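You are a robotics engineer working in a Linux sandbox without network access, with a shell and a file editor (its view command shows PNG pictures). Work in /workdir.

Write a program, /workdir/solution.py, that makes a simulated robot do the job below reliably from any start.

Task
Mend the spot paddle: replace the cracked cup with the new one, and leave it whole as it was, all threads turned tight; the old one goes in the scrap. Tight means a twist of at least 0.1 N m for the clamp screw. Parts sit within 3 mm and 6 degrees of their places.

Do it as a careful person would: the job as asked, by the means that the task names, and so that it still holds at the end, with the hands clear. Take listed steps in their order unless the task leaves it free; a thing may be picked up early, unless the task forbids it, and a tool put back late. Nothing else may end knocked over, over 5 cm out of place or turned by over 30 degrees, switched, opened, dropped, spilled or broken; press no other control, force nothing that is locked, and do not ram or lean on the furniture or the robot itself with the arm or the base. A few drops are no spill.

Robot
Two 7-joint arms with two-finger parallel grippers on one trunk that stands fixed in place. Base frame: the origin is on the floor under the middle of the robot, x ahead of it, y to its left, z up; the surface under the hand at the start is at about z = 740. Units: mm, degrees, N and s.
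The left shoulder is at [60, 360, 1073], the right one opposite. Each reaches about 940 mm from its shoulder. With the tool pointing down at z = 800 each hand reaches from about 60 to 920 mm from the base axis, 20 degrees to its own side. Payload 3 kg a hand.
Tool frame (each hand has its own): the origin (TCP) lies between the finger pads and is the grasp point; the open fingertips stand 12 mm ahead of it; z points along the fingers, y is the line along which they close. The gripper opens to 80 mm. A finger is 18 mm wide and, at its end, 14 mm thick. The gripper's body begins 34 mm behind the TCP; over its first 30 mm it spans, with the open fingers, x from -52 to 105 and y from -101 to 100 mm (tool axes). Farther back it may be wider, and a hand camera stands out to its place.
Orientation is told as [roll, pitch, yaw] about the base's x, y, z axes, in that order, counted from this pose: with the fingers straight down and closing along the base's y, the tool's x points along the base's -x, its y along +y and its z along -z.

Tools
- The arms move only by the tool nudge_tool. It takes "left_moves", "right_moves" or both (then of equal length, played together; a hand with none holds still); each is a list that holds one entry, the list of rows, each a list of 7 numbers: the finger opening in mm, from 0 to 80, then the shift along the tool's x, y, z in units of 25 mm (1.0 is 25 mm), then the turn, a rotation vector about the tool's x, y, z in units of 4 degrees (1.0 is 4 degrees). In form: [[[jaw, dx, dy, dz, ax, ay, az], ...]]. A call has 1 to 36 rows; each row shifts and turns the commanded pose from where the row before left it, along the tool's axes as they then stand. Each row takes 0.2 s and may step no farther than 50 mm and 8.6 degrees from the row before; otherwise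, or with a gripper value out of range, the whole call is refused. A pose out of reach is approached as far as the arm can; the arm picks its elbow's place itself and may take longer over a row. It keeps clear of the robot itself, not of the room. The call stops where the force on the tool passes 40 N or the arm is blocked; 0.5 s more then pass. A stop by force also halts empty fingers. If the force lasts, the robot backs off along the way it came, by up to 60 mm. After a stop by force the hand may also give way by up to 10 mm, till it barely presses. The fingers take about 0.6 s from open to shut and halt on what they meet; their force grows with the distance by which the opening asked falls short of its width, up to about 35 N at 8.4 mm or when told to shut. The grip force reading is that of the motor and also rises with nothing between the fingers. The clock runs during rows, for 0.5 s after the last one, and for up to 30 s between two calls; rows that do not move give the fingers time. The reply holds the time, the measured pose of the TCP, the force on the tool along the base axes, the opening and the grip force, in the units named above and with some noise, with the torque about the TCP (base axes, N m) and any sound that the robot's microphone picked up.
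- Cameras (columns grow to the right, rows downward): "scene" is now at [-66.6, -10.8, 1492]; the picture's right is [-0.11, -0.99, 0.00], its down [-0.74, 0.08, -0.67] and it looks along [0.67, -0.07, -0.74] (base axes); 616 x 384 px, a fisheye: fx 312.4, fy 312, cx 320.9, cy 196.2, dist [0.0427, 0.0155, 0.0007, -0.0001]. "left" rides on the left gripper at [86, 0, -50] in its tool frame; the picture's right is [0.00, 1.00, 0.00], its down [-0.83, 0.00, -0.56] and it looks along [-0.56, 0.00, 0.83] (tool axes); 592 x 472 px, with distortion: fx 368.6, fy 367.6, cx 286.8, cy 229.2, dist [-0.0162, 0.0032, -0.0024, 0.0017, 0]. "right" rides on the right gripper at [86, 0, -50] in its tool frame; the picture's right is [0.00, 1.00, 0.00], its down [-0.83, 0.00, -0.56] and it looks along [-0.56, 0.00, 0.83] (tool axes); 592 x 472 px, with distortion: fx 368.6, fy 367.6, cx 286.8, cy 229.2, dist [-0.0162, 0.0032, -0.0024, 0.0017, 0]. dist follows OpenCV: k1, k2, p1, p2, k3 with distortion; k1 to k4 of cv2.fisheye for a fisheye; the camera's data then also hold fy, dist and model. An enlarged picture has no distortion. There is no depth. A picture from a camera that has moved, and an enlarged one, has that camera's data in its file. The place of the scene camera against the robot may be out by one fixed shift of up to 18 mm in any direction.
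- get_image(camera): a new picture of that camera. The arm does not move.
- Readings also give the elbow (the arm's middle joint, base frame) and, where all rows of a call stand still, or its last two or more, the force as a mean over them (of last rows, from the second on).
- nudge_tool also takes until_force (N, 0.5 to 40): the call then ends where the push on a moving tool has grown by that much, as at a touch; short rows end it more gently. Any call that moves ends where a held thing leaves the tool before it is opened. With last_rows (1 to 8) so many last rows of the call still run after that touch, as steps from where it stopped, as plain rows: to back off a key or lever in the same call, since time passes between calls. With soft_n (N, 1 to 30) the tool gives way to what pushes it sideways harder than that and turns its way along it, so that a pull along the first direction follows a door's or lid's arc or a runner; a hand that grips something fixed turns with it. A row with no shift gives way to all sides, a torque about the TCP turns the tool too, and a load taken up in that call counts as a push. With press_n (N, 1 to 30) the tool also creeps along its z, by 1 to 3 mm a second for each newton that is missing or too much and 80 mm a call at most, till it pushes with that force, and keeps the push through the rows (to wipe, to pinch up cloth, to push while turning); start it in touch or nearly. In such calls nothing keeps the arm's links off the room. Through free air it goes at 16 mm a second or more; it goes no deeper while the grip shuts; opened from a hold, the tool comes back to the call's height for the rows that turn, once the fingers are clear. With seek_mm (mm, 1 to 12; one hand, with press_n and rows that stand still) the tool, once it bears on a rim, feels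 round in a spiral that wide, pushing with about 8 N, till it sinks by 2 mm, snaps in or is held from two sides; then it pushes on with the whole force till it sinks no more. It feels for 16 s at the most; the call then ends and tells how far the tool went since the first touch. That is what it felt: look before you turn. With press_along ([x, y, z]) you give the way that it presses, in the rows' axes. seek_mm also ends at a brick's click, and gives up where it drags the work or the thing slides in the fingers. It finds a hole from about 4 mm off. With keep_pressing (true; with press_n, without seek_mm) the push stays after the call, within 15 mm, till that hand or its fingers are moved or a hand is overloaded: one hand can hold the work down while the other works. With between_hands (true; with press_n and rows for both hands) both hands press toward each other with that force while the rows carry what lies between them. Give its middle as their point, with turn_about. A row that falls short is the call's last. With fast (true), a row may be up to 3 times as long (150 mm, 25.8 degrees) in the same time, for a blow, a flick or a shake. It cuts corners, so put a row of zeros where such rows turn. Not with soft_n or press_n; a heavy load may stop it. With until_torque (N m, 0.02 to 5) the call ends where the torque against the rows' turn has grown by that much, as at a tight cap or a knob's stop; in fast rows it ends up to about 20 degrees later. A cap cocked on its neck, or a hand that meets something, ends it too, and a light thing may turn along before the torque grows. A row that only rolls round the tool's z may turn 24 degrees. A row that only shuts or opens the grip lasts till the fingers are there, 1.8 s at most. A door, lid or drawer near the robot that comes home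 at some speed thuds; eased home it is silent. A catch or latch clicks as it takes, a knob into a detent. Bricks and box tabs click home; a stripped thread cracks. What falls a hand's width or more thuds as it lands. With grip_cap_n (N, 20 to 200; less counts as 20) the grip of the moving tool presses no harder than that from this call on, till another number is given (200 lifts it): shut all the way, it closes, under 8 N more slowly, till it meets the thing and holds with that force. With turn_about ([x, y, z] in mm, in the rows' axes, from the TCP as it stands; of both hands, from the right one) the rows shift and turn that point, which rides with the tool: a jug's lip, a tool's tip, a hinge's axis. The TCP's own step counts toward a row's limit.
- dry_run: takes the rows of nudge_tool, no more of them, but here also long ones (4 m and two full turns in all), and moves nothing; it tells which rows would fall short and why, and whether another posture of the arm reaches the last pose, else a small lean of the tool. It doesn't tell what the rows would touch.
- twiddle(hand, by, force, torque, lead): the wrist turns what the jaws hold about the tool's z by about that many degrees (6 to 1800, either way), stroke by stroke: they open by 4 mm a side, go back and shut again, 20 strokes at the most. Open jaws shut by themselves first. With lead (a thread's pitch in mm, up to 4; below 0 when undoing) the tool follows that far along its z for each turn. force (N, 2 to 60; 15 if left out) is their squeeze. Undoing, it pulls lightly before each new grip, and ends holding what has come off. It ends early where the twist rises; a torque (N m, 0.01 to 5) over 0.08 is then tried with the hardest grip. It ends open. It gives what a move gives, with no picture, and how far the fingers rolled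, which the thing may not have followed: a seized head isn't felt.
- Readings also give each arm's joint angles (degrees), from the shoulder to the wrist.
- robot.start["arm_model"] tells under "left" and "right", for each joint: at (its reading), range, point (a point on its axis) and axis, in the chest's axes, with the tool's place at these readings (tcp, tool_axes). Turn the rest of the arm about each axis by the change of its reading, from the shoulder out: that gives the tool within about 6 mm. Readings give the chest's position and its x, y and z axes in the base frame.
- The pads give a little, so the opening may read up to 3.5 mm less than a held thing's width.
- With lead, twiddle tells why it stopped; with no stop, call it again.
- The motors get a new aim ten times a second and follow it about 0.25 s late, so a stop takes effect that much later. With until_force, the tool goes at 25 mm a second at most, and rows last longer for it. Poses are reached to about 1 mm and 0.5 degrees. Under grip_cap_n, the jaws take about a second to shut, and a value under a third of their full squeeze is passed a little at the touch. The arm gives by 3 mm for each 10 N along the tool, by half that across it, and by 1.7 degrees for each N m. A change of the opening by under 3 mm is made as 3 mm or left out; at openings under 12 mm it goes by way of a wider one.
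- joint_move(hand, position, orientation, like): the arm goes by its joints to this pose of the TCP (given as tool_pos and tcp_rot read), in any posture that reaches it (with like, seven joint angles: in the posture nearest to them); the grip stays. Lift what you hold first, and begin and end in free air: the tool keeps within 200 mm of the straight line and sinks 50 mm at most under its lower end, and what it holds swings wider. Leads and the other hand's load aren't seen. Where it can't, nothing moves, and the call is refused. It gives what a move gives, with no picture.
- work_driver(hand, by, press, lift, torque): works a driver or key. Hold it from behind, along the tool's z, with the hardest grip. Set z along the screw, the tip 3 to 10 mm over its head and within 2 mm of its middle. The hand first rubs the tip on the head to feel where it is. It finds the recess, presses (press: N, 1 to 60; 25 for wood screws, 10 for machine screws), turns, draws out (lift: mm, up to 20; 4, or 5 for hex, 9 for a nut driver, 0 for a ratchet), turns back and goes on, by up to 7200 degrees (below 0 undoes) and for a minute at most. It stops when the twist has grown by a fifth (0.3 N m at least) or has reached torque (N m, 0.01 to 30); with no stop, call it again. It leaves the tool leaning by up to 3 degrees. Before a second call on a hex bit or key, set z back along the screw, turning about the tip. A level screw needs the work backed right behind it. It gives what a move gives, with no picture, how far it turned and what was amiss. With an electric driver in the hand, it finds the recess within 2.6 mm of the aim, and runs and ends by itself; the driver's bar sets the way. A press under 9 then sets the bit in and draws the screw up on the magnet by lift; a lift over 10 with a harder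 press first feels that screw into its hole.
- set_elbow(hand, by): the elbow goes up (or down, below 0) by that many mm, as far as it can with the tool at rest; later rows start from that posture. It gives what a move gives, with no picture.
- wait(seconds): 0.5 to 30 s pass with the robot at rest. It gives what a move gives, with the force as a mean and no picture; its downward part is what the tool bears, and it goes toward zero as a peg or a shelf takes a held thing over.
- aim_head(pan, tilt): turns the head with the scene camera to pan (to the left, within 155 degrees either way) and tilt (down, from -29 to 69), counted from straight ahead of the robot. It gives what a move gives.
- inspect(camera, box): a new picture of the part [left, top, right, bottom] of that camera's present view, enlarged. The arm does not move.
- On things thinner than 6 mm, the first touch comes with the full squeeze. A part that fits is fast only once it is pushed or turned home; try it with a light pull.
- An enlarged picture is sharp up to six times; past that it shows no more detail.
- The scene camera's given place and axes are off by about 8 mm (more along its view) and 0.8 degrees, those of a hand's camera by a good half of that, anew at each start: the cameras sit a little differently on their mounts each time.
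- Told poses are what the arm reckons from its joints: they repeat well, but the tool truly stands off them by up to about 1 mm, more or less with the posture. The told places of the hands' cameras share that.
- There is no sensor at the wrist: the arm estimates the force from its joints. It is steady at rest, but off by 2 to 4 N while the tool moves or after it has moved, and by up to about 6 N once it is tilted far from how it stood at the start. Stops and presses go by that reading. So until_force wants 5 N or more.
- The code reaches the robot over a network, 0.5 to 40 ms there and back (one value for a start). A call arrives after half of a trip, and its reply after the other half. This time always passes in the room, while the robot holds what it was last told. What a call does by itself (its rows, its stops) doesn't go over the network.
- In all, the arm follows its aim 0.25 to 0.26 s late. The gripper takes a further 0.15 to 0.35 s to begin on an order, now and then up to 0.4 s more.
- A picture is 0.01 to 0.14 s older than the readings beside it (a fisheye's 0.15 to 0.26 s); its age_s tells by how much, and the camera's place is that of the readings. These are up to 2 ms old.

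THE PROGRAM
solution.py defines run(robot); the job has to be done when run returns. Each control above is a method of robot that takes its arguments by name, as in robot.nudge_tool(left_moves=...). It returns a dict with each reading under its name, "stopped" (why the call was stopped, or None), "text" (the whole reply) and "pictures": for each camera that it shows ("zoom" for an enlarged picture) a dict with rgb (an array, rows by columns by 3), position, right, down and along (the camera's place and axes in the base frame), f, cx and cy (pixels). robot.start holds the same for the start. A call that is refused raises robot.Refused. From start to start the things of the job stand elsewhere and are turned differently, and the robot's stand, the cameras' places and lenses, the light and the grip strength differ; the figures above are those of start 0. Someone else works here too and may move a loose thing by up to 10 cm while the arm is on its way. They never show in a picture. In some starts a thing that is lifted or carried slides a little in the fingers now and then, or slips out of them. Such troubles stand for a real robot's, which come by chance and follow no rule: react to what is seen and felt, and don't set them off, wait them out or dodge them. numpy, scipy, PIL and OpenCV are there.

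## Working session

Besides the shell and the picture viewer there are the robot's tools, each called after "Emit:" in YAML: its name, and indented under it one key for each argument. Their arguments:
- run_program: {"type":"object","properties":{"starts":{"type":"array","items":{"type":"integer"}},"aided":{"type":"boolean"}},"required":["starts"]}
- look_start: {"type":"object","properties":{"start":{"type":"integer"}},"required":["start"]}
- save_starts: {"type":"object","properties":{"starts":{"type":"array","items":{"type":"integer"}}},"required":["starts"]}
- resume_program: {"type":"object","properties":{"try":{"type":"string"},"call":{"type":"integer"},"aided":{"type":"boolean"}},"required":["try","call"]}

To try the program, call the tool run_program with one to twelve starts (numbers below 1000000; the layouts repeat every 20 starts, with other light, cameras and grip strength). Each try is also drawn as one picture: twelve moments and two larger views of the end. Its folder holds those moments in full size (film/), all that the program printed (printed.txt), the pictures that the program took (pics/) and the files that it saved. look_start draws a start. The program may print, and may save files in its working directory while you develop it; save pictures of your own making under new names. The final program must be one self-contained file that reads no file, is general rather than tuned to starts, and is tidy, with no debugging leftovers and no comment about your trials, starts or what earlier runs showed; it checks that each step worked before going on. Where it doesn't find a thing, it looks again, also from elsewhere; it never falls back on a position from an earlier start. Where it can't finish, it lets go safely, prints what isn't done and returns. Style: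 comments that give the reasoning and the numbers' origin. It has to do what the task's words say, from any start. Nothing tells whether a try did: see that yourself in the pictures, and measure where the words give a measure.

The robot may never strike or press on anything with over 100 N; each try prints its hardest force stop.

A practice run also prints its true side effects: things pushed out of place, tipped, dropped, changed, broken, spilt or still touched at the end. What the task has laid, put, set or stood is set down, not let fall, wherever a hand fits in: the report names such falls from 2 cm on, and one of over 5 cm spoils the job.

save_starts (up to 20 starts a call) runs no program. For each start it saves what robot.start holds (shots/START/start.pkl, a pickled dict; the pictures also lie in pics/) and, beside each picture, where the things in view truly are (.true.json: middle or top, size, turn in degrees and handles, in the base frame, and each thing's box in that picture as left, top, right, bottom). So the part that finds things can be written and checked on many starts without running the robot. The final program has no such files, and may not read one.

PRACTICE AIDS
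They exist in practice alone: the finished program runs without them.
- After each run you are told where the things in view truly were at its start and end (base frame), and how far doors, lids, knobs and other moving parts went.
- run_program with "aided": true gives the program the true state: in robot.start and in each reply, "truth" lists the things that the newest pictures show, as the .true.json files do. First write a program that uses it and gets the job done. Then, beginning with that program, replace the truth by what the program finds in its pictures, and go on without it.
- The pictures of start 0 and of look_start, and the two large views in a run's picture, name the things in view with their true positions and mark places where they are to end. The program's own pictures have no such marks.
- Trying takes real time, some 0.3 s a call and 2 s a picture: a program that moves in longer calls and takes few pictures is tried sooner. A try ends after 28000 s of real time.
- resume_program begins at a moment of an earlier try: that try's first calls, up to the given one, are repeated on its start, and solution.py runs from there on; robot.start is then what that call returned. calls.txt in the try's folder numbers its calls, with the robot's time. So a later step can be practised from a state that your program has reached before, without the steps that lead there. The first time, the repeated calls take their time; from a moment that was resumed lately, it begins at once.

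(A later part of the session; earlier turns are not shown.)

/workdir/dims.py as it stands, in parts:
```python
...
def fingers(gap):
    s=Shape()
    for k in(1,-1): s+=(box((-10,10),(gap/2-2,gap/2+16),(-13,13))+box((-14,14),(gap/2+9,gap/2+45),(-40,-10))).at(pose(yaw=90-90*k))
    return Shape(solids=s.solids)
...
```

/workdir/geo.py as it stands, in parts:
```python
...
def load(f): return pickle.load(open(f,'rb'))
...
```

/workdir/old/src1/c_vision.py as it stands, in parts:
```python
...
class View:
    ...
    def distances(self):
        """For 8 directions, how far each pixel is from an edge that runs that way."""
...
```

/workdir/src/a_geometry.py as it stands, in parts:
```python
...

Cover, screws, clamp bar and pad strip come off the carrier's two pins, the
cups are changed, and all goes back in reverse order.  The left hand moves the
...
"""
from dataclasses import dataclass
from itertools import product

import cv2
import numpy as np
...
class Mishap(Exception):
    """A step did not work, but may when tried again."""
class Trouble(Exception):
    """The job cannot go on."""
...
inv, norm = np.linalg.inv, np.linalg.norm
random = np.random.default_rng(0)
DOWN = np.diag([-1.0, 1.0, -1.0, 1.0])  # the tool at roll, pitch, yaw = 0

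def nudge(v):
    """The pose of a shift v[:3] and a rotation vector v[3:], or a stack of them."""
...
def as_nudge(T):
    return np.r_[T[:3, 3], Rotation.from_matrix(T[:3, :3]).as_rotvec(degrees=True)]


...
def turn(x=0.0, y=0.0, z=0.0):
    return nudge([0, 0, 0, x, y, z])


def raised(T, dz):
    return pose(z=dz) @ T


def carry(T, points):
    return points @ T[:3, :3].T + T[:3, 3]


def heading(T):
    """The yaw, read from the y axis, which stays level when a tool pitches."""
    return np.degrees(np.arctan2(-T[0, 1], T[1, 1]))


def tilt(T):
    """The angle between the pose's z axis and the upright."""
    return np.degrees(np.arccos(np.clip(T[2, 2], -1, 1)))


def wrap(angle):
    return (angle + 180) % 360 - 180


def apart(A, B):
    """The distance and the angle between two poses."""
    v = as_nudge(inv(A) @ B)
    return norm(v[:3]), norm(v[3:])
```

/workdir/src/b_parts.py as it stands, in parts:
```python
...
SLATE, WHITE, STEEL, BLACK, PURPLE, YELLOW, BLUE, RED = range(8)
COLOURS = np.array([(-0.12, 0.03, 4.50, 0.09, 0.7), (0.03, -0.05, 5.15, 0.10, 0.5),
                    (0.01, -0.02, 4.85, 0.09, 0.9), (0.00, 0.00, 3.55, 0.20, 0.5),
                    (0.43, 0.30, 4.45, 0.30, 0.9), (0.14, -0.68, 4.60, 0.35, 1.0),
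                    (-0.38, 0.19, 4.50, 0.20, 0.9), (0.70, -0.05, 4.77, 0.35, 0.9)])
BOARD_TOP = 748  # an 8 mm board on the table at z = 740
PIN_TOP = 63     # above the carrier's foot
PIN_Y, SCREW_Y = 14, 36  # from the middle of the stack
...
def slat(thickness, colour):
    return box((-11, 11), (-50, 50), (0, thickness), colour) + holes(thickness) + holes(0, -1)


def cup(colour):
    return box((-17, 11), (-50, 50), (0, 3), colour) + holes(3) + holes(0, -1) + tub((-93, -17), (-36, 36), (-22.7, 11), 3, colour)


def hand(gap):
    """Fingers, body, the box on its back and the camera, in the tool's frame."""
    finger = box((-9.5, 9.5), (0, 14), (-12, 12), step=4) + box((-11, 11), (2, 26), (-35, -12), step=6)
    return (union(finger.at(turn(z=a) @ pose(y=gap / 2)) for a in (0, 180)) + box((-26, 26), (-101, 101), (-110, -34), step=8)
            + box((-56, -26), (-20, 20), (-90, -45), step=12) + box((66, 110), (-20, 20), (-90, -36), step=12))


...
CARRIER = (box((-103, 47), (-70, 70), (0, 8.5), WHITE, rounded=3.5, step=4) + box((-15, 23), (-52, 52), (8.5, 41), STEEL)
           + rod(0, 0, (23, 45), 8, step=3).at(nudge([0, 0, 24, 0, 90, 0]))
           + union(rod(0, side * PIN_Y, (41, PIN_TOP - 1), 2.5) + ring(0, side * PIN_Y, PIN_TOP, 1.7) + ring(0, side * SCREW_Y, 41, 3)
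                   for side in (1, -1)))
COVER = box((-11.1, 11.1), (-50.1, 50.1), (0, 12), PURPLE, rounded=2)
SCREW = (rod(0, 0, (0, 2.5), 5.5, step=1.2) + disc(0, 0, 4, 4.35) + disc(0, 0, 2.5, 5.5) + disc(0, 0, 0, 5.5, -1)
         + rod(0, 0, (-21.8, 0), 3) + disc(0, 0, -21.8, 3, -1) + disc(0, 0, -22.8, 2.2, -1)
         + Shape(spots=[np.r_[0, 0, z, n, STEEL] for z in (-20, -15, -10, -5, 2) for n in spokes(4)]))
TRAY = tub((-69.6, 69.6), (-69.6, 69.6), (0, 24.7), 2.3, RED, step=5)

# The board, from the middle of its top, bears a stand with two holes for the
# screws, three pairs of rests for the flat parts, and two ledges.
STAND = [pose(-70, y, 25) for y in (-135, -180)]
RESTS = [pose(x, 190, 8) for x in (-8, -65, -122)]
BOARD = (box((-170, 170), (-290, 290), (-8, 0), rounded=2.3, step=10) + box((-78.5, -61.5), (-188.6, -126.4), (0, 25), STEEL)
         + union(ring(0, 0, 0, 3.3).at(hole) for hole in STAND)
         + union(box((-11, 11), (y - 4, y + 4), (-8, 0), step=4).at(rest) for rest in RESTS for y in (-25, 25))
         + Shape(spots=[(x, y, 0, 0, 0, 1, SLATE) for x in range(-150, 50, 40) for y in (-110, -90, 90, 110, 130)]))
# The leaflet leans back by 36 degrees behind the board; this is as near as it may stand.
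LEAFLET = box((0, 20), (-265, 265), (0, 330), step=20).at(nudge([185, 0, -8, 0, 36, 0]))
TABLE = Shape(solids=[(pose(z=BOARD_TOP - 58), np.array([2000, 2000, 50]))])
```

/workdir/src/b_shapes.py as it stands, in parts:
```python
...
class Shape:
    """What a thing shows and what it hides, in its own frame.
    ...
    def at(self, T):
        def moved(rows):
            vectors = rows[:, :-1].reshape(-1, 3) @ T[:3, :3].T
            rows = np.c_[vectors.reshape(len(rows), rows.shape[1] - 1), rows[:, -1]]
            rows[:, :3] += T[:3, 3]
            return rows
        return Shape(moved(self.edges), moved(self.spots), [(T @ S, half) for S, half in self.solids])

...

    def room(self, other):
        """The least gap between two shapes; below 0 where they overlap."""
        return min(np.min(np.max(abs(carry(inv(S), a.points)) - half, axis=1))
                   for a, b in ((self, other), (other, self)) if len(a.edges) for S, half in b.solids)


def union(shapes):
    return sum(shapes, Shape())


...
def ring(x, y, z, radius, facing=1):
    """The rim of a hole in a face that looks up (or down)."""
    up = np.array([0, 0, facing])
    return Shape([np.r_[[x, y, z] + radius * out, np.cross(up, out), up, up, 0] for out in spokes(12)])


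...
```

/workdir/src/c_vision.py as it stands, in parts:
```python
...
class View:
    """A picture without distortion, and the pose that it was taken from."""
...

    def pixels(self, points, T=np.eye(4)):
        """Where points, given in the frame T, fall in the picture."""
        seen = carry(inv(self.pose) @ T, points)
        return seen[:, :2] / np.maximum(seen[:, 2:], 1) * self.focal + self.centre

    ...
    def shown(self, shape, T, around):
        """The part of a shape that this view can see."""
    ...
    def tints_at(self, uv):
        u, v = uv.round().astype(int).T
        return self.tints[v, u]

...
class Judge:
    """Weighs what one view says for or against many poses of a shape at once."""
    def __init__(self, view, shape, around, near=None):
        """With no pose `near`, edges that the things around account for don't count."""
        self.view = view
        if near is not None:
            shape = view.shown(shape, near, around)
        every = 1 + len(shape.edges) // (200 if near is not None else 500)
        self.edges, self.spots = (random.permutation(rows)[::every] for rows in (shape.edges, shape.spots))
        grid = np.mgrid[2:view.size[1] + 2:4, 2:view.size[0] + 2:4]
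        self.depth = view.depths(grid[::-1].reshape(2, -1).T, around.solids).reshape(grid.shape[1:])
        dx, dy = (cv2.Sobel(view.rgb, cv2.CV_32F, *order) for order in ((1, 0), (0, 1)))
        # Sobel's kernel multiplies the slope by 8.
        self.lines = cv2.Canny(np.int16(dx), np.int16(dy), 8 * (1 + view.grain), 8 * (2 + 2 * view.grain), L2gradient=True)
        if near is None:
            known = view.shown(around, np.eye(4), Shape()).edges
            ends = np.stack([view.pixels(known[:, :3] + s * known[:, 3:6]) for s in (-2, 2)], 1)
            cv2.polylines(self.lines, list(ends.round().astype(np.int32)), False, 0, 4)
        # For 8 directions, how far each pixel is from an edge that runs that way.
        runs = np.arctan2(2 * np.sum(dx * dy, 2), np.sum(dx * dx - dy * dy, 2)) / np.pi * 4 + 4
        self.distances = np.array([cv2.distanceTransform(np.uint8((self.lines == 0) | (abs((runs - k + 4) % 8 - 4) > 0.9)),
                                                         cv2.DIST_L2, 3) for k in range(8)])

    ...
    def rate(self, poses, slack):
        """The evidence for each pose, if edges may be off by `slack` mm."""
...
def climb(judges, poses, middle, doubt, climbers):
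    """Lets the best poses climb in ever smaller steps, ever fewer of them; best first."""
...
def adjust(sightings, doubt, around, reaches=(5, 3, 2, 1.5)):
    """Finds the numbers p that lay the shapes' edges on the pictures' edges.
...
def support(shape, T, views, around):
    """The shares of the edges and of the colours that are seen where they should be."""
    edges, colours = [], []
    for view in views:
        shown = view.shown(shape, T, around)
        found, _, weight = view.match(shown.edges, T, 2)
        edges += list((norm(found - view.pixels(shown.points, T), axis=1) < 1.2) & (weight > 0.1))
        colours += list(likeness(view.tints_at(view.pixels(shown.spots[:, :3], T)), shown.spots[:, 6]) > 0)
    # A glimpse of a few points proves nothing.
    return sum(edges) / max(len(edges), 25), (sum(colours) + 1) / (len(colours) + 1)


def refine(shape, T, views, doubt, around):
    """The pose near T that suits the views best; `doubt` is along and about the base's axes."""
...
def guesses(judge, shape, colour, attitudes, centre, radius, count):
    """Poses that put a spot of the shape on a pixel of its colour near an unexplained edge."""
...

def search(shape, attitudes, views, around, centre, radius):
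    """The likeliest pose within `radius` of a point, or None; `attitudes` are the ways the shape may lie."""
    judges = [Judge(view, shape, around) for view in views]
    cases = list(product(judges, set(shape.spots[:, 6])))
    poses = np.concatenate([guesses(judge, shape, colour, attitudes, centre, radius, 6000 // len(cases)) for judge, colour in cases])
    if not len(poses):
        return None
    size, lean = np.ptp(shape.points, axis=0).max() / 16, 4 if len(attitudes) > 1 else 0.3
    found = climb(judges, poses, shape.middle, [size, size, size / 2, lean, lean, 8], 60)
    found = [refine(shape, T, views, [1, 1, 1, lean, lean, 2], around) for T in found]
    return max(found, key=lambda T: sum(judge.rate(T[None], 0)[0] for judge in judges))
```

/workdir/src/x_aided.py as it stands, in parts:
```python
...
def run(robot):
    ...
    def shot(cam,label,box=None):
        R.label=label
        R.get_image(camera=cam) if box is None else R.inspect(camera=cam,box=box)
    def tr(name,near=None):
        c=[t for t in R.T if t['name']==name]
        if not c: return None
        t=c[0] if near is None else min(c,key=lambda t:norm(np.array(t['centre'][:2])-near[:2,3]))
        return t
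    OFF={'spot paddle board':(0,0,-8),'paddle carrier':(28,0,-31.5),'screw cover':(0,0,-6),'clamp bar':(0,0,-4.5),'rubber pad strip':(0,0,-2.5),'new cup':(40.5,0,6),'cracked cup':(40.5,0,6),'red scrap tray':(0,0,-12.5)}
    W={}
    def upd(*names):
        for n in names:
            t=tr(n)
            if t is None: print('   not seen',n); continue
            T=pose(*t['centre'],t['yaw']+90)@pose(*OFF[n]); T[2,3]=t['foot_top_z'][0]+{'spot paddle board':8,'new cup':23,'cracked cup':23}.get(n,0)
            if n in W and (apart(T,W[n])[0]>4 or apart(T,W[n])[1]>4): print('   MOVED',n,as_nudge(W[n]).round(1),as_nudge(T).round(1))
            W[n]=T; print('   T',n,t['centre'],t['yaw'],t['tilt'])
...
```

View /workdir/tmp/m.png

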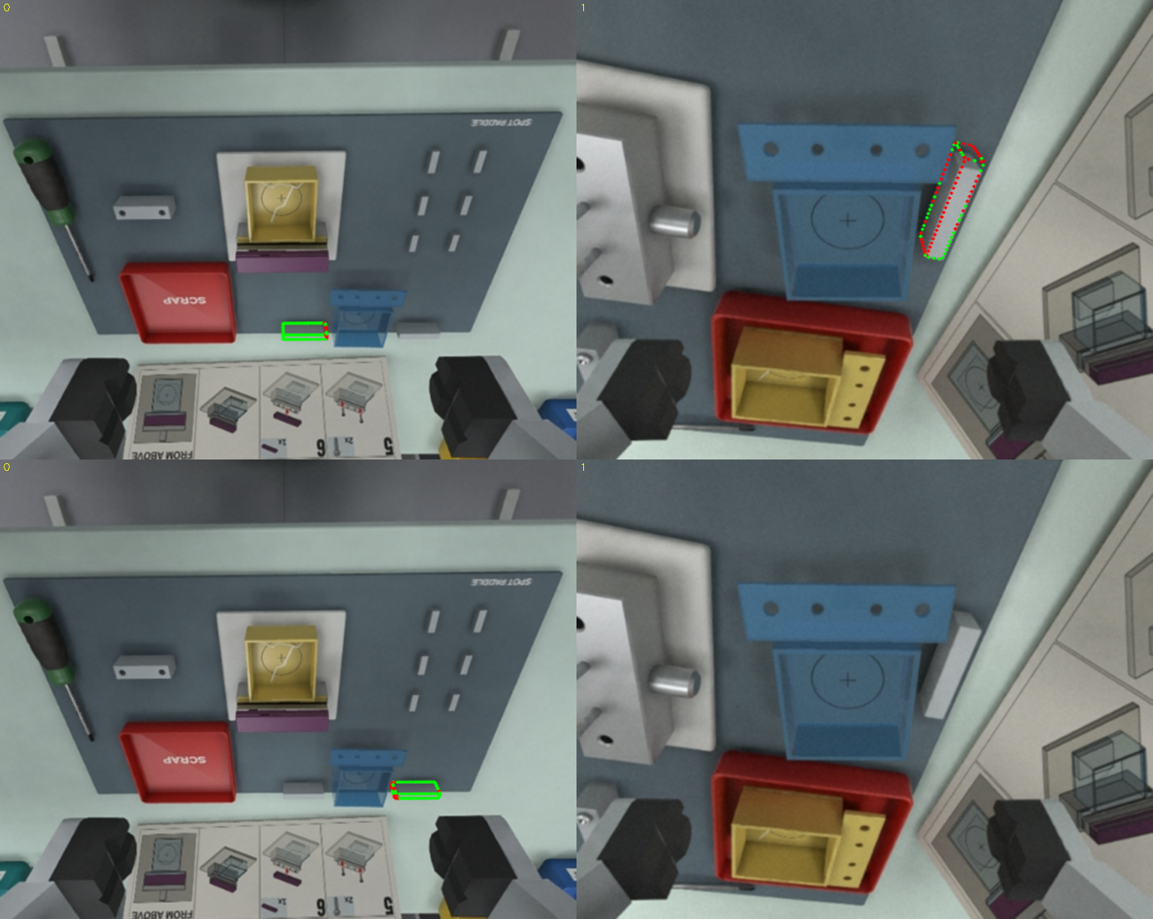

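```bash
cd /workdir; python - <<'E'
s=open('src/a_geometry.py').read()
s=s.replace("from dataclasses import dataclass\nfrom itertools import product\n","from dataclasses import dataclass\nfrom functools import lru_cache\nfrom itertools import product\n")
s=s.replace("DOWN = np.diag","SAME, STILL = np.eye(4), np.zeros(6)\nDOWN = np.diag")
s=s.replace('''def wrap(angle):''','''def level(T):
    """The pose stood upright on the board."""
    return pose(*T[:2, 3], BOARD_TOP, heading(T))


def wrap(angle):''')
open('src/a_geometry.py','w').write(s)

s=open('src/b_shapes.py').read()
a=s.index("    def room(self, other):"); b=s.index("def union(")
s=s[:a]+'''    def distances(self, points):
        """How far each point is outside the solids; below 0 inside."""
        return np.min([np.max(abs(carry(inv(S), points)) - half, axis=1) for S, half in self.solids], axis=0)

    def room(self, other):
        """The least gap between two shapes; below 0 where they overlap."""
        return min(self.distances(other.points).min(initial=np.inf), other.distances(self.points).min())

    def outside(self):
        """The shape without what is buried in it."""
        def free(points, ways):
            return np.all([self.distances(points + reach * ways) > 0 for reach in (1.5, 4, 8, 12)], axis=0)
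        return Shape(self.edges[free(self.points, self.edges[:, 6:9] + self.edges[:, 9:12])],
                     self.spots[free(self.spots[:, :3], self.spots[:, 3:6])], self.solids)


'''+s[b:]
open('src/b_shapes.py','w').write(s)

s=open('src/b_parts.py').read()
s=s.replace("def hand(gap):","@lru_cache(None)\ndef hand(gap):")
a=s.index("# The board, from the middle")
s=s[:a]+'''# The board, from the middle of its top, bears a stand with two holes for the
# screws, three pairs of rests for the flat parts, and two ledges for cups.
BOARD = (box((-170, 170), (-290, 290), (-8, 0), rounded=2.3, step=10)
         + Shape(spots=[(x, y, 0, 0, 0, 1, SLATE) for x in range(-150, 50, 40) for y in (-110, -90, 90, 110, 130)]))
STAND_AT, STAND_HOLES = pose(-70, -157.5), [pose(0, side * 22.5, 25) for side in (1, -1)]
STAND = box((-8.5, 8.5), (-31.1, 31.1), (0, 25), STEEL) + union(ring(0, 0, 0, 3.3).at(hole) for hole in STAND_HOLES)
RESTS = [pose(x, 190, 8) for x in (-8, -65, -122)]
FITTINGS = (union(box((-11, 11), (y - 4, y + 4), (-8, 0), step=4).at(rest) for rest in RESTS for y in (-25, 25))
            + union(box((144.5, 156.5), (y - 30, y + 30), (0, 22.7), step=4) for y in (30, 200)))
CARRIER_AT = pose(-30)
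# The leaflet leans back by 36 degrees behind the board; this is as near as it may stand.
LEAFLET = box((0, 20), (-265, 265), (0, 330), step=20).at(nudge([185, 0, -8, 0, 36, 0]))
TABLE = Shape(solids=[(pose(z=BOARD_TOP - 58), np.array([2000, 2000, 50]))])


@dataclass(eq=False)
class Grip:
    tool: np.ndarray  # the tool's pose in the thing's frame
    opening: int      # of the fingers as they come and go
    width: float      # of what they shut on


@dataclass(eq=False)
class Thing:
    name: str
    shape: Shape
    grips: list = ()         # the best first
    twins: list = (SAME,)    # turns that leave it looking the same
    lies: list = (SAME,)     # the attitudes that it can come to rest in
    seat: np.ndarray = None  # its place on the carrier
    pose: np.ndarray = None
    lost: bool = False       # dropped, or not seen yet


@dataclass(eq=False)
class Place:
    base: Thing
    offset: np.ndarray
    depth: float = 0  # how far the thing has to be let in, over pins or into a hole
    play: float = 2.5

    @property
    def pose(self):
        return self.base.pose @ self.offset

    def holds(self, thing):
        """Whether the thing is there.  Those set aside may as well lie 8 mm lower, beside their rests."""
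        middle = thing.shape.middle
        off = carry(inv(self.pose) @ thing.pose, middle) - middle
        return norm(off[:2]) < self.play and abs(off[2]) < min(self.play, 11) and tilt(thing.pose) < min(2 * self.play, 12)


def spins(count):
    return [turn(z=angle) for angle in sorted(wrap(np.arange(count) * 360 / count), key=abs)]


def flat_part(name, shape, seat, tips, along):
    """Its fingers come down to `tips` above its underside, at one of these places along it."""
    grips = [Grip(spin @ pose(0, y, 12 + z, -90) @ DOWN, 34, 22) for z in tips for y in along for spin in spins(2)]
    return Thing(name, shape, grips, spins(2), [turn(y=angle) for angle in (0, 0, 0, 90, 180, 270)], pose(z=seat))


def cup_part(name, colour):
    """It is taken across its box, or else by one of its walls."""
    grips = [Grip(pose(x, 0, z, yaw) @ DOWN, 80, 72) for yaw in (180, 0) for z in (6, 14) for x in (-55, -35, -75)]
    grips += [Grip(pose(x, y, 12, yaw + half) @ DOWN, 16, 3) for half in (0, 180)
              for x, y, yaw in ((-55, 34.5, 180), (-55, -34.5, 180), (-91.5, 0, 90))]
    return Thing(name, cup(colour), grips, lies=[SAME] * 3 + [turn(x=90), turn(x=-90), turn(x=180), turn(y=-90)], seat=pose(z=41))


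def screw_part(name, side):
    """It is taken by its head: deeply where that stands proud, else with the very tips."""
    grips = [Grip(spin @ pose(0, 0, z, 90) @ DOWN, 18, 11) for z in (9.5, 12.7) for spin in spins(8)]
    return Thing(name, SCREW, grips, spins(8), [turn(x=84)] * 4 + [turn(x=180)], pose(0, side * SCREW_Y, 58))
'''
open('src/b_parts.py','w').write(s)

s=open('src/c_vision.py').read()
s=s.replace("T=np.eye(4)","T=SAME").replace("view.shown(around, np.eye(4), Shape())","view.shown(around, SAME, Shape())")
s=s.replace("(sum(colours) + 1) / (len(colours) + 1)","(sum(colours) + 3) / (len(colours) + 3)")
a=s.index("def search(")
s=s[:a]+'''def search(shape, attitudes, views, around, centre, radius):
    """The likeliest pose within `radius` of a point, or None; `attitudes` are the ways the shape may lie."""
    judges = [Judge(view, shape.outside(), around) for view in views]
    cases = list(product(judges, set(judges[0].spots[:, 6])))
    poses = np.concatenate([guesses(judge, shape, colour, np.array(attitudes), centre, radius, 6000 // len(cases))
                            for judge, colour in cases])
    if not len(poses):
        return None
    # What has only one way to lie stands flat on the board.
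    size = np.ptp(shape.points, axis=0).max() / 16
    rise, lean = (size / 2, 4) if len(attitudes) > 1 else (0.7, 0.3)
    found = climb(judges, poses, shape.middle, [size, size, rise, lean, lean, 8], 60)
    found = [refine(shape, T, views, [1, 1, 1, lean, lean, 2], around) for T in found]
    return max(found, key=lambda T: sum(judge.rate(T[None], 0)[0] for judge in judges))
'''
open('src/c_vision.py','w').write(s)
E
cat > src/d_arm.py <<'E'


# ---------------------------------------------------------------------- arms

class Arm:
    """One arm with its camera, moved to poses in the base frame."""

    def __init__(self, robot, name):
        self.robot, self.name = robot, name
        self.side = 1 if name == "left" else -1
        self.shoulder = np.array([60, 360 * self.side, 1073])
        self.reply, self.jaw, self.yaw = robot.start, 80, 0
        self.resync()
        told, camera = robot.start["pictures"][name], np.eye(4)
        camera[:3] = np.transpose([told[key] for key in ("right", "down", "along", "position")])
        self.mount, self.cast = inv(self.pose) @ nudge(as_nudge(camera)), np.zeros(3)
        self.load = self.grip = None  # what it holds, and how
        self.heard = ""

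    def reading(self, what):
        return self.reply[f"{self.name}_{what}"]

    @property
    def pose(self):
        T = np.eye(4)
        T[:3, :3] = Rotation.from_euler("xyz", self.reading("tcp_rot"), degrees=True).as_matrix()
        T[:3, 3] = self.reading("tool_pos")
        return T @ DOWN

    @property
    def gap(self):
        return self.reading("finger_gap")

    @property
    def lag(self):
        """How far the tool is held above its aim; it pushes with 3.3 N a mm."""
        return self.pose[2, 3] - self.aim[2, 3]

    @property
    def body(self):
        """The hand and its load, in the tool's frame."""
        return hand(round(self.gap)) + (self.load.shape.at(inv(self.grip.tool)) if self.load else Shape())

    # Rows add to the pose last commanded, not to the one reached, so that
    # pose is kept account of as `aim`.

    def set_aim(self, T):
        self.aim = T
        self.yaw += wrap(heading(T) - self.yaw)

    def resync(self):
        """After a stop, the robot commands the pose that the tool has."""
        self.set_aim(self.pose)
        self.readings = 1

    def send(self, steps, free=False, **options):
        """Plays (opening, step) pairs.  False if the arm was stopped or fell short."""
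        for first in range(0, len(steps), 36):
            some = steps[first:first + 36]
            rows = [[float(jaw), *map(float, np.divide(v, [25, 25, 25, 4, 4, 4]))] for jaw, v in some]
            self.reply = self.robot.nudge_tool(**{self.name + "_moves": [rows]}, **options)
            self.heard += str(self.reply.get("heard", ""))
            for self.jaw, v in some:
                self.set_aim(self.aim @ nudge(v))
            stopped = self.reply["stopped"]
            if stopped:
                self.resync()
                if "left the tool" in stopped:
                    self.send([(self.jaw, STILL)] * 5)  # the fingers tell only once they have shut
            if self.load and not self.grasps():
                thing, self.load = self.load, None
                thing.pose, thing.lost = self.pose @ inv(self.grip.tool), True
                raise Mishap(f"the {thing.name} slipped out of the fingers")
            if stopped:
                return False
        if free:
            # In free air the reading is the aim plus some 0.5 mm and 0.3
            # degrees of joint friction.  Angles are averaged for longer,
            # since their error grows into a shift on every long move.
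            self.readings = min(self.readings + 1, 12)
            error = as_nudge(inv(self.aim) @ self.pose)
            if norm(error[:3]) > 6 or norm(error[3:]) > 3:
                self.resync()
                return False
            self.set_aim(self.aim @ nudge(np.r_[error[:3] / 2, error[3:] / self.readings]))
        return True

    def set_jaw(self, jaw):
        return self.send([(jaw, STILL)]) or self.send([(jaw, STILL)])

    def grasps(self):
        """Whether the opening suits the grip; the pads give by up to 3.5 mm."""
        return max(0.5, self.grip.width - 4) < self.gap < self.grip.width + 2

    def wrist_middle(self, point):
        """The yaw in the middle of the last joint's range, -209 to 119 degrees."""
        out = point - self.shoulder
        return np.degrees(np.arctan2(out[1], out[0])) - 45 * self.side

    def reaches(self, T):
        return abs(wrap(heading(T) - self.wrist_middle(T[:3, 3]))) < 158 and tilt(T) > 130

    def line(self, A, yaw_a, B, yaw_b, stride):
        """The steps of a straight move, at most `stride` mm and 8 degrees each."""
        lean_a, lean_b = (pose(yaw=-yaw) @ T for yaw, T in ((yaw_a, A), (yaw_b, B)))
        lean = np.r_[0, 0, 0, as_nudge(inv(lean_a) @ lean_b)[3:]]
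        count = int(max(norm(B[:3, 3] - A[:3, 3]) / stride, (abs(yaw_b - yaw_a) + norm(lean)) / 8) + 0.999)
        way = []
        for t in np.linspace(0, 1, count + 1):
            T = pose(yaw=yaw_a + t * (yaw_b - yaw_a)) @ lean_a @ nudge(t * lean)
            T[:3, 3] = (1 - t) * A[:3, 3] + t * B[:3, 3]
            way.append(T)
        return [(self.jaw, as_nudge(inv(a) @ b)) for a, b in zip(way, way[1:])]

    def move(self, goal, stride=8, rest=0, free=True, **options):
        """Goes straight to a pose nearby; `rest` more rows let the arm settle."""
        steps = self.line(self.aim, self.yaw, goal, self.yaw + wrap(heading(goal) - self.yaw), stride)
        return self.send(steps + [(self.jaw, STILL)] * rest, free, **options)

    def travel(self, goal, ceiling):
        """Goes up till hand and load are above that height, across, and down to the pose."""
        points, middle = self.body.points, self.wrist_middle(goal[:3, 3])
        yaw = middle + wrap(heading(goal) - middle)
        if norm(goal[:2, 3] - self.aim[:2, 3]) < 8 and apart(goal, self.aim)[1] < 8:
            return self.move(goal, rest=2)
        start, end = (raised(T, max(0, ceiling - carry(T, points)[:, 2].min())) for T in (self.aim, goal))
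        steps = self.line(self.aim, self.yaw, start, self.yaw, 20)
        steps += self.line(start, self.yaw, end, yaw, 25 if self.load else 40)
        return self.send(steps + self.line(end, yaw, goal, yaw, 15) + [(self.jaw, STILL)] * 2, free=True)

    def lower(self, goal, force=12):
        """Goes gently down to a pose; gives how far short of it the tool is held up."""
        for _ in range(4):  # a knock in passing also ends the call, so go on while that gains
            before = self.pose
            if self.move(goal, 1.5, free=False, until_force=force) or apart(before, self.pose)[0] < 0.7:
                break
        return self.pose[2, 3] - goal[2, 3]

    def touch(self, goal):
        """Feels for a surface at about this pose, with 8 N; gives how far above the pose it is."""
        self.move(raised(goal, 3))
        self.move(raised(goal, -2.5), 1.2, free=False)
        return self.pose[2, 3] - goal[2, 3]

    def lookout(self, point, distance, yaw):
        """The upright pose that puts a point in the middle of the picture."""
        T = pose(yaw=yaw) @ DOWN
        T[:3, 3] = point - carry(T @ self.mount, np.array([0, 0, distance]))
        return T

    def view(self):
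        picture = self.robot.get_image(camera=self.name)["pictures"][self.name]
        return View(picture, self.pose @ self.mount, self.body.at(self.pose), self.cast)

    def check_grip(self):
        """Measures how the load now lies in the fingers."""
        shape, T = self.load.shape, inv(self.grip.tool)
        box = [190, 230, 390, 440] if shape is SCREW else None  # the finger tips, enlarged
        reply = self.robot.inspect(camera=self.name, box=box) if box else self.robot.get_image(camera=self.name)
        views = [View(reply["pictures"]["zoom" if box else self.name], self.mount, hand(round(self.gap)), self.cast)]
        # The pads let it slide only along them and turn only about the line between them.  One
        # picture tells that less well than the grasp did, so a slide has to be plain to be believed.
        fits = [refine(shape, T, views, doubt, Shape()) for doubt in
                ([0.3, 0.3, 0.2, 0.3, 0.3, 0.3], [3, 0.5, 3, 1, 3, 1], [8, 0.5, 6, 1, 10, 1])]
        marks = [support(shape, T, views, Shape())[0] - handicap for T, handicap in zip(fits, (0, 0.06, 0.1))]
        self.grip = Grip(inv(fits[np.argmax(marks)]), self.grip.opening, self.grip.width)
E
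cat > src/e_job.py <<'E'


# ----------------------------------------------------------------------- job

HOVER = 45    # above a grasp, the whole part is in the picture
THREAD = 4    # a screw is in by 4 turns of 1 mm
SURE = 0.5    # right poses find 60 to 95 % of their edges and colours, wrong ones under half
# Holes take the pins from 1.3 mm off, so tries 1 mm apart leave no gap.
PECKS = [(0, 0), (0, 0), (0, 1), (0, -1), (1, 0), (-1, 0), (0, 2), (0, -2), (1.5, 1.5), (-1.5, -1.5), (1.5, -1.5), (-1.5, 1.5)]


class Bench:
    """What stands where, and the two arms that work on it."""

    def __init__(self, robot):
        self.robot, self.busy = robot, None
        self.left, self.right = Arm(robot, "left"), Arm(robot, "right")
        self.board, self.stand = Thing("board", BOARD + FITTINGS), Thing("stand", STAND)
        self.carrier, self.tray = Thing("carrier", CARRIER), Thing("scrap tray", TRAY, twins=spins(4))
        self.old, self.new = cup_part("cracked cup", YELLOW), cup_part("new cup", BLUE)
        # The cup's wall leaves no room for a finger beside the strip, except at its end.
        self.strip = flat_part("pad strip", slat(5, BLACK), 44, [0.9], (-46, -25, 0, 25))
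        self.bar = flat_part("clamp bar", slat(9, STEEL), 49, [4.5, 1], (0, -20, 20, -42))
        self.cover = flat_part("screw cover", COVER, 59, [2, 6], (0, -20, 20, -42))
        self.screws = [screw_part("left screw", 1), screw_part("right screw", -1)]
        self.stack = [self.old, self.strip, self.bar, *self.screws, self.cover]  # seated, so they go with the carrier
        self.things = [self.board, self.stand, self.carrier, self.tray, self.new, *self.stack]
        self.taken = Shape()  # places on the board that turned out not to be free

    # ------------------------------------------------------------ the scene

    def shape_of(self, thing):
        return thing.shape + union(part.shape.at(part.seat) for part in self.stack if thing is self.carrier)

    def around(self, *spared):
        """All that is known to stand there, but for these things and those in the hands."""
        spared += (self.left.load, self.right.load)
        shapes = [thing.shape.at(self.where(thing)) for thing in self.things
                  if thing.pose is not None and not thing.lost and thing not in spared
                  and not (thing in self.stack and self.carrier in spared)]
        return TABLE + union(shapes)

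    def where(self, thing):
        return self.carrier.pose @ thing.seat if thing in self.stack else thing.pose

    def obstacles(self, *spared):
        return self.around(*spared) + LEAFLET.at(self.board.pose)

    def go(self, arm, goal):
        """Takes an arm over everything to a pose, with the other one out of the way."""
        if self.busy not in (None, arm):
            self.park(self.busy)
        self.busy = arm
        ceiling = self.around().points[:, 2].max(initial=BOARD_TOP + PIN_TOP) + 10
        return arm.travel(goal, ceiling) or arm.travel(goal, ceiling + 30)

    def park(self, arm):
        self.busy = None
        arm.travel(pose(450, 430 * arm.side, 1020) @ DOWN, BOARD_TOP + 130)

    # -------------------------------------------------------------- looking

    def orbit(self, arm, point, distance):
        """Three views of a point from three sides."""
        views, middle = [], arm.wrist_middle(point)
        for yaw in sorted((middle - 85, middle, middle + 85), reverse=arm.yaw > middle):
            goal = arm.lookout(point, distance, yaw)
            while self.board.pose is not None and arm.body.at(goal).room(self.obstacles()) < 25:
                goal = raised(goal, 20)
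            self.go(arm, goal)
            views.append(arm.view())
        return views

    def calibrate(self, arm):
        """Finds carrier and board, and by them how the camera sits on this hand and tints its pictures."""
        shape = self.shape_of(self.carrier)
        for x, y in (500, 0), (550, 150), (550, -150), (400, 0), (650, 0):
            point = np.array([x, y, BOARD_TOP])
            self.go(arm, arm.lookout(point, 450, 0))
            views = [arm.view()]
            floor = TABLE.at(pose(z=8))
            C = search(self.old.shape.at(self.old.seat) + COVER.at(self.cover.seat), [SAME], views, floor, point, 400)
            if C is None:
                continue
            C = level(C)
            views += self.orbit(arm, carry(C, np.array([-15, 0, 40])), 200)

            # Each view alone puts the carrier somewhere; the right mount makes them agree.
            def seen(view, p, T):
                return view.pose @ inv(view.pose @ nudge(p[:6])) @ T
            singly = [refine(shape, C, [view], [8, 8, 5, 0.7, 0.7, 1], Shape()) for view in views]
            marks = shape.points[::40]
            p = least_squares(lambda p: np.r_[
                np.concatenate([(view.pixels(marks, seen(view, p, C @ pose(*p[6:]))) - view.pixels(marks, T)).ravel() / 5
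                                for view, T in zip(views, singly)]),
                p / [5, 5, 5, 0.6, 0.6, 0.6, 20, 20, 0.5, 5]], np.zeros(10), loss="soft_l1").x
            fix, C = nudge(p[:6]), C @ pose(*p[6:])
            for view in views:
                view.pose = view.pose @ fix

            # Then all edges of all views settle mount, carrier and board together.
            board = BOARD + FITTINGS + STAND.at(STAND_AT)
            B = C @ inv(CARRIER_AT)
            if support(board, B, views, shape.at(C))[0] < SURE:
                B = refine(board, B, views, [50, 50, 0.3, 0.1, 0.1, 8], shape.at(C))
            p = adjust([(view, what, lambda p, view=view, T=T, k=k: seen(view, p, T @ pose(*p[k:k + 4])))
                        for view in views for what, T, k in ((shape, C, 6), (board, B, 10))],
                       [4, 4, 4, 0.5, 0.5, 0.5] + [3, 3, 0.3, 1] * 2, Shape(), (5, 4, 3, 2, 1.5))
            C, B = C @ pose(*p[6:10]), B @ pose(*p[10:])
            for view in views:
                view.pose = view.pose @ nudge(p[:6])
            if min(support(shape, C, views, Shape())[0], support(board, B, views, shape.at(C))[0]) > SURE:
                arm.mount = arm.mount @ fix @ nudge(p[:6])
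                arm.cast = np.median(np.concatenate([view.tints_at(view.pixels(view.shown(BOARD, B, shape.at(C)).spots[:, :3], B))
                                                     for view in views]), axis=0) - COLOURS[SLATE, :3]
                self.carrier.pose, self.board.pose, self.stand.pose = C, B, B @ STAND_AT
                for part in self.stack:
                    part.pose = C @ part.seat
                return
        raise Trouble("the paddle was not found")

    def fit(self, thing, views, start=None, doubt=(3, 3, 0.7, 0.5, 0.5, 2)):
        """Corrects a thing's pose by the views; False if they don't show it there."""
        if start is None:
            start = level(thing.pose) if thing in (self.carrier, self.stand) else thing.pose
        shape, around = self.shape_of(thing), self.around(thing)
        T = refine(shape, start, views, doubt, around)
        if min(support(shape, T, views, around)) < SURE:
            return False
        thing.pose, thing.lost = T, False
        return True

    def seek(self, thing, views, point, radius):
        """Searches the views for a thing; of its twin poses, the one nearest to the last is kept."""
        T = search(self.shape_of(thing), thing.lies, views, self.around(thing), point, radius)
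        if T is not None and thing.pose is not None:
            T = min((T @ twin for twin in thing.twins), key=lambda T: apart(T, thing.pose)[1])
        return T

    def find(self, arm, thing, haunts=()):
        """Looks for a thing where it was last, then over ever more of the table."""
        points = [carry(self.board.pose, np.array([x, y, 20]))
                  for x, y in ((0, 0), (60, 200), (-100, 180), (-100, -180), (60, -200), (-200, 0), (0, 380), (0, -380))]
        if thing.pose is not None:
            last = np.r_[carry(thing.pose, thing.shape.middle)[:2], BOARD_TOP + 20]
            points = [last] + sorted(points, key=lambda point: norm(point - last))
        for point in points:
            views = self.orbit(arm, point, 260)
            if thing is not self.carrier:
                self.fit(self.carrier, views)
            for T in [*haunts, self.seek(thing, views, point, 170)]:
                if T is not None and support(self.shape_of(thing), T, views, self.around(thing))[0] > 0.8 * SURE:
                    near = self.orbit(arm, carry(T, thing.shape.middle), 170)
                    if self.fit(thing, near, T, (2, 2, 2, 2, 2, 2)):
                        return
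        raise Trouble(f"the {thing.name} was not found")

    def survey(self):
        """Finds the loose things."""
        middle = self.board.pose[:3, 3]
        self.go(self.left, self.left.lookout(middle + [40, 0, 0], 450, 0))
        views = [self.left.view()]
        for thing in self.tray, self.new:
            T = self.seek(thing, views, middle, 450)
            if T is None or tilt(T) > 4 or not self.fit(thing, views, level(T) @ pose(z=-thing.shape.points[:, 2].min()), (3, 3, 0.3, 0.3, 0.3, 2)):
                thing.pose = T
                self.find(self.left, thing)

    # ------------------------------------------------------ moving the parts

    def room(self, arm, T, grip, obstacles):
        """The room for the open hand that holds a thing at T in this way."""
        return hand(grip.opening).at(T @ grip.tool).room(obstacles) if arm.reaches(T @ grip.tool) else -np.inf

    def choose_grip(self, arm, thing, place):
        """The first grip with room both here and at the place; else the one with most room here."""
        obstacles, T = self.obstacles(thing), self.where(thing)
        rooms = {grip: self.room(arm, T, grip, obstacles) for grip in thing.grips}
        for twin in thing.twins:
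            for grip in thing.grips:
                if rooms[grip] > 0.3 and self.room(arm, place.pose @ twin, grip, obstacles) > 0:
                    return grip
        grip = max(thing.grips, key=lambda grip: min(rooms[grip], 1))
        if rooms[grip] < -2:
            raise Trouble(f"the {thing.name} lies so that it cannot be grasped")
        return grip

    def spare_place(self, arm, thing):
        """A free pair of rests, else a free patch of the board, that the hand can get at."""
        if thing in self.screws:
            return Place(self.stand, STAND_HOLES[self.screws.index(thing)], 23)
        height = -thing.shape.points[:, 2].min()
        patches = [pose(x, y, height, yaw) for yaw in (0, 90, -90, 180) for x in range(-150, 160, 20) for y in range(-270, 280, 20)]
        here = inv(self.board.pose) @ self.where(thing)
        patches.sort(key=lambda T: norm(T[:2, 3] - here[:2, 3]) + abs(heading(T)))
        obstacles, loose = self.obstacles(thing), self.obstacles(thing, self.board) + self.taken
        fittings, grips = FITTINGS.at(self.board.pose), [thing.grips[0], arm.grip if arm.load else thing.grips[0]]
        for offset in RESTS * (thing.shape.middle[0] == 0) + patches:
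            T, shape = self.board.pose @ offset, thing.shape.at(offset)
            # The screwdriver lies along the board's right edge.
            inside = np.all(abs(shape.points[:, :2] - [0, 55]) < [170, 235])
            if (inside and shape.at(self.board.pose).room(loose if offset[2, 3] == 8 else loose + fittings) > 7
                    and all(self.room(arm, T, grip, obstacles) > 0 for grip in grips)):
                return Place(self.board, offset, play=np.inf)
        raise Trouble(f"there is no free place for the {thing.name}")

    def locate(self, arm, thing, place, haunts):
        """Brings the open hand over a thing and measures where that is.  Gives the grip to take it by."""
        whole = self.carrier if thing in self.stack else thing
        for searched in False, True:
            if whole.lost:
                self.find(arm, whole, haunts)
            grip = self.choose_grip(arm, thing, place)
            arm.jaw = max(grip.opening, arm.jaw if arm.pose[2, 3] < BOARD_TOP + 100 else 0)
            if not self.go(arm, self.where(thing) @ grip.tool @ pose(z=-HOVER)):
                raise Mishap(f"the hand did not get to the {thing.name}")
            views = [arm.view()]
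            if whole is thing and place.base is self.carrier and place.holds(thing):
                self.fit(self.carrier, views)
            if self.fit(whole, views) or searched:
                return grip
            whole.lost = True

    def pick(self, arm, thing, grip):
        T = self.where(thing)
        goal = T @ grip.tool
        arm.jaw = grip.opening
        arm.move(goal @ pose(z=-16))
        short = arm.lower(goal @ pose(z=-2))
        if short < 1.5:
            # Where the tips have to get within a hair of something, they feel for it.
            if self.room(arm, raised(T, -1.5), grip, self.obstacles(thing)) < 0:
                short = max(arm.touch(goal) + 0.6, -1)
            arm.move(raised(goal, short), 1.5, free=False)
        if short > 2.5:
            raise Mishap(f"the fingers met something beside the {thing.name}")
        arm.grip = Grip(inv(T) @ arm.pose, grip.opening, grip.width)
        arm.set_jaw(0)
        if not arm.grasps():
            raise Mishap(f"the fingers missed the {thing.name}")
        # The fingers centre the thing between them and turn it square to them.
        slid = as_nudge(inv(grip.tool) @ arm.grip.tool) * [1, 0, 1, 0, 1, 0]
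        arm.load, arm.grip.tool, thing.pose = thing, grip.tool @ nudge(slid), T
        if thing in self.stack:
            self.stack.remove(thing)
        if not arm.move(raised(arm.aim, 30), 5) and not arm.move(raised(goal, 30), 5):
            arm.load = None
            raise Mishap(f"the {thing.name} did not come free")

    def put(self, arm, place):
        thing = arm.load
        obstacles = self.obstacles()
        twin = next((twin for twin in thing.twins if self.room(arm, place.pose @ twin, arm.grip, obstacles) > -2.5), None)
        if twin is None:
            raise Mishap(f"the {thing.name} has to be taken another way")

        def goal(height, x=0, y=0):
            return place.pose @ pose(x, y, height) @ twin @ arm.grip.tool
        for peck in PECKS if place.depth else PECKS[:1]:
            for _ in range(4):
                over = goal(place.depth + 16)
                if not self.go(arm, over):
                    raise Mishap(f"the hand did not get the {thing.name} to its place")
                arm.check_grip()
                if place.base is not self.board and not self.fit(place.base, [arm.view()]) and place.base is not self.stand:
                    self.find(arm, place.base)
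                if max(apart(over, goal(place.depth + 16))) < 4:
                    break
            arm.move(goal(place.depth + 6, *peck), rest=1)
            arm.move(goal(place.depth + 3, *peck), rest=1)
            if self.snap(arm, goal(0, *peck)) if thing is self.cover and place.depth else arm.lower(goal(0.7, *peck)) < 1.8:
                arm.load, thing.pose = None, place.pose @ twin
                self.let_go(arm)
                return
            arm.move(raised(arm.aim, place.depth + 5), 4)
        if not place.depth:
            self.taken += thing.shape.at(place.pose)
        raise Mishap(f"the {thing.name} did not go into its place")

    def snap(self, arm, goal):
        """Presses the cover home.  It meets its catch 1 mm early, and snaps past it at 12 to 17 N."""
        if arm.lower(goal) > 2.5:
            return False
        arm.heard = ""
        while arm.lag < 8 and "snap" not in arm.heard and arm.move(raised(arm.aim, -2), 1, free=False):
            pass
        home = "snap" in arm.heard or arm.pose[2, 3] < goal[2, 3] + 0.5
        arm.move(raised(arm.aim, arm.lag), 2, free=False)
        return home

    def let_go(self, arm):
        """Opens the fingers and draws them straight back."""
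        arm.set_jaw(max(arm.grip.opening if arm.grip else 18, arm.gap))
        arm.move(arm.aim @ pose(z=-30))

    def bring(self, arm, thing, place):
        """Gets a thing to a place, whatever happens on the way.  Each round begins with a look."""
        haunts = [self.where(thing), place.pose]
        for _ in range(8):
            try:
                if arm.load:
                    self.put(arm, self.spare_place(arm, thing))
                grip = self.locate(arm, thing, place, haunts)
                if thing not in self.stack and place.holds(thing):
                    return
                self.pick(arm, thing, grip)
                self.put(arm, place)
            except Mishap as mishap:
                print(f"Trying again: {mishap}.")
                if not arm.load:
                    self.let_go(arm)
        raise Trouble(f"the {thing.name} could not be put in its place")

    def set_aside(self, arm, thing):
        self.bring(arm, thing, self.spare_place(arm, thing))

    def seat(self, thing):
        self.bring(self.left, thing, Place(self.carrier, thing.seat, PIN_TOP - thing.seat[2, 3]))
        self.stack.append(thing)

    def scrap(self):
        """The cup's middle, 41 mm from its holes, goes over the middle of the tray's 4 mm floor."""
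        obstacles = self.obstacles(self.old)
        places = [Place(self.tray, spin @ pose(41, 0, 4 + 22.7), 21, 15) for spin in spins(4)]
        self.bring(self.right, self.old, max(places, key=lambda place: min(1, self.room(self.right, place.pose, self.old.grips[0], obstacles))))

    # ----------------------------------------------------------- the screws

    def straddle(self, screw, yaw):
        """Sets the open fingers round a screw in the carrier, their tips 0.9 mm over the bar."""
        arm, tool = self.right, screw.seat @ pose(0, 0, 12, yaw) @ DOWN
        arm.grip = screw.grips[0]
        for _ in range(4):
            arm.set_jaw(arm.grip.opening)
            self.go(arm, raised(self.carrier.pose @ tool, HOVER))
            if not self.fit(self.carrier, [arm.view()]):
                self.find(arm, self.carrier)
                continue
            goal = self.carrier.pose @ tool
            arm.move(raised(goal, 12))
            bar = arm.lower(raised(goal, 3)) + 3
            bar = arm.touch(goal) if bar < 4.5 else bar
            if abs(bar) < 2:
                arm.move(raised(goal, bar + 2), 2, free=False)
                arm.move(raised(goal, bar + 0.9), 2)
                return
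        raise Trouble(f"the fingers did not get round the {screw.name}")

    def spin(self, screw, way, strokes):
        """Turns a screw with the finger tips, 80 degrees a stroke: more would meet a pin.  Ends gripping it."""
        arm, step = self.right, way * np.array([0, 0, 20 / 360, 0, 0, 20])
        stroke = [(0, step)] * 4 + [(18, STILL)] + [(18, -step)] * 4 + [(0, STILL)]
        for _ in range(10):
            self.straddle(screw, 90 + 40 * way)
            going = arm.set_jaw(0) and arm.grasps()
            while going and strokes > 0:
                going = arm.send(stroke * 3) and arm.grasps() and apart(arm.pose, arm.aim)[0] < 2.5
                strokes -= 3 if going else 1
            if going:
                return
        raise Trouble(f"the {screw.name} could not be turned")

    def undo(self, screw):
        """4 turns are 18 strokes.  A screw that is free follows a lift of 3 mm."""
        arm = self.right
        for strokes in 21, 6, 6, 6:
            self.spin(screw, -1, strokes)
            grasp = arm.aim
            arm.move(raised(grasp, 3), 1.5, free=False)
            free = arm.lag > -1.5 and arm.grasps()
            arm.move(grasp, 1.5, free=False)
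            if free:
                self.let_go(arm)
                self.stack.remove(screw)
                screw.pose = self.carrier.pose @ raised(screw.seat, THREAD)
                return self.set_aside(arm, screw)
        raise Trouble(f"the {screw.name} did not come loose")

    def do_up(self, screw):
        """Up to a turn more than the 18 strokes passes before the thread takes; once tight, the fingers slip."""
        arm = self.right
        self.bring(arm, screw, Place(self.carrier, raised(screw.seat, THREAD), 23 - THREAD))
        self.stack.append(screw)
        for strokes in 24, 9, 9, 9:
            self.spin(screw, 1, strokes)
            grasp = arm.pose
            arm.reply = self.robot.twiddle(hand=arm.name, by=45, force=35, torque=0.12, lead=1)
            tight = "torque" in str(arm.reply["stopped"])
            arm.resync()
            # Its head, 4 mm high, must also lie on the bar.
            arm.set_jaw(18)
            arm.move(raised(grasp, 12))
            arm.set_jaw(0)
            proud = arm.touch(raised(grasp, 4 - 0.9))
            arm.move(raised(grasp, 30))
            if tight and proud < 1.2:
                return
        raise Trouble(f"the {screw.name} did not get tight")

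    def leave(self):
        """Sets down what is still held, opens the hands and takes them away."""
        for arm in self.left, self.right:
            if arm is not self.busy:
                continue
            try:
                if arm.load:
                    self.put(arm, self.spare_place(arm, arm.load))
            except (Mishap, Trouble):
                if arm.load:
                    arm.lower(raised(arm.aim, BOARD_TOP - arm.body.at(arm.aim).points[:, 2].min()))
            arm.load = None
            self.let_go(arm)
            self.park(arm)


def run(robot):
    bench = Bench(robot)
    left, right, screws = bench.left, bench.right, bench.screws
    steps = [("clear the view", bench.park, left),
             ("find the paddle with the right hand", bench.calibrate, right),
             ("find the paddle with the left hand", bench.calibrate, left),
             ("find the scrap tray and the new cup", bench.survey),
             ("take the cover off", bench.set_aside, left, bench.cover),
             *[(f"take the {screw.name} out", bench.undo, screw) for screw in screws],
             *[(f"take the {part.name} off", bench.set_aside, left, part) for part in (bench.bar, bench.strip)],
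             ("scrap the cracked cup", bench.scrap),
             *[(f"fit the {part.name}", bench.seat, part) for part in (bench.new, bench.strip, bench.bar)],
             *[(f"do up the {screw.name}", bench.do_up, screw) for screw in screws],
             ("press the cover on", bench.seat, bench.cover)]
    try:
        while steps:
            _, step, *arguments = steps[0]
            step(*arguments)
            steps.pop(0)
        print("The paddle is mended.")
    except (Mishap, Trouble, robot.Refused) as reason:
        print(f"Giving up: {reason}. Not done: {'; '.join(step[0] for step in steps)}.")
    finally:
        bench.leave()
E
git init -q . 2>/dev/null; cp src/x_aided.py old/; rm src/x_aided.py; python -c "import dev"
```

```text
(no output)
```

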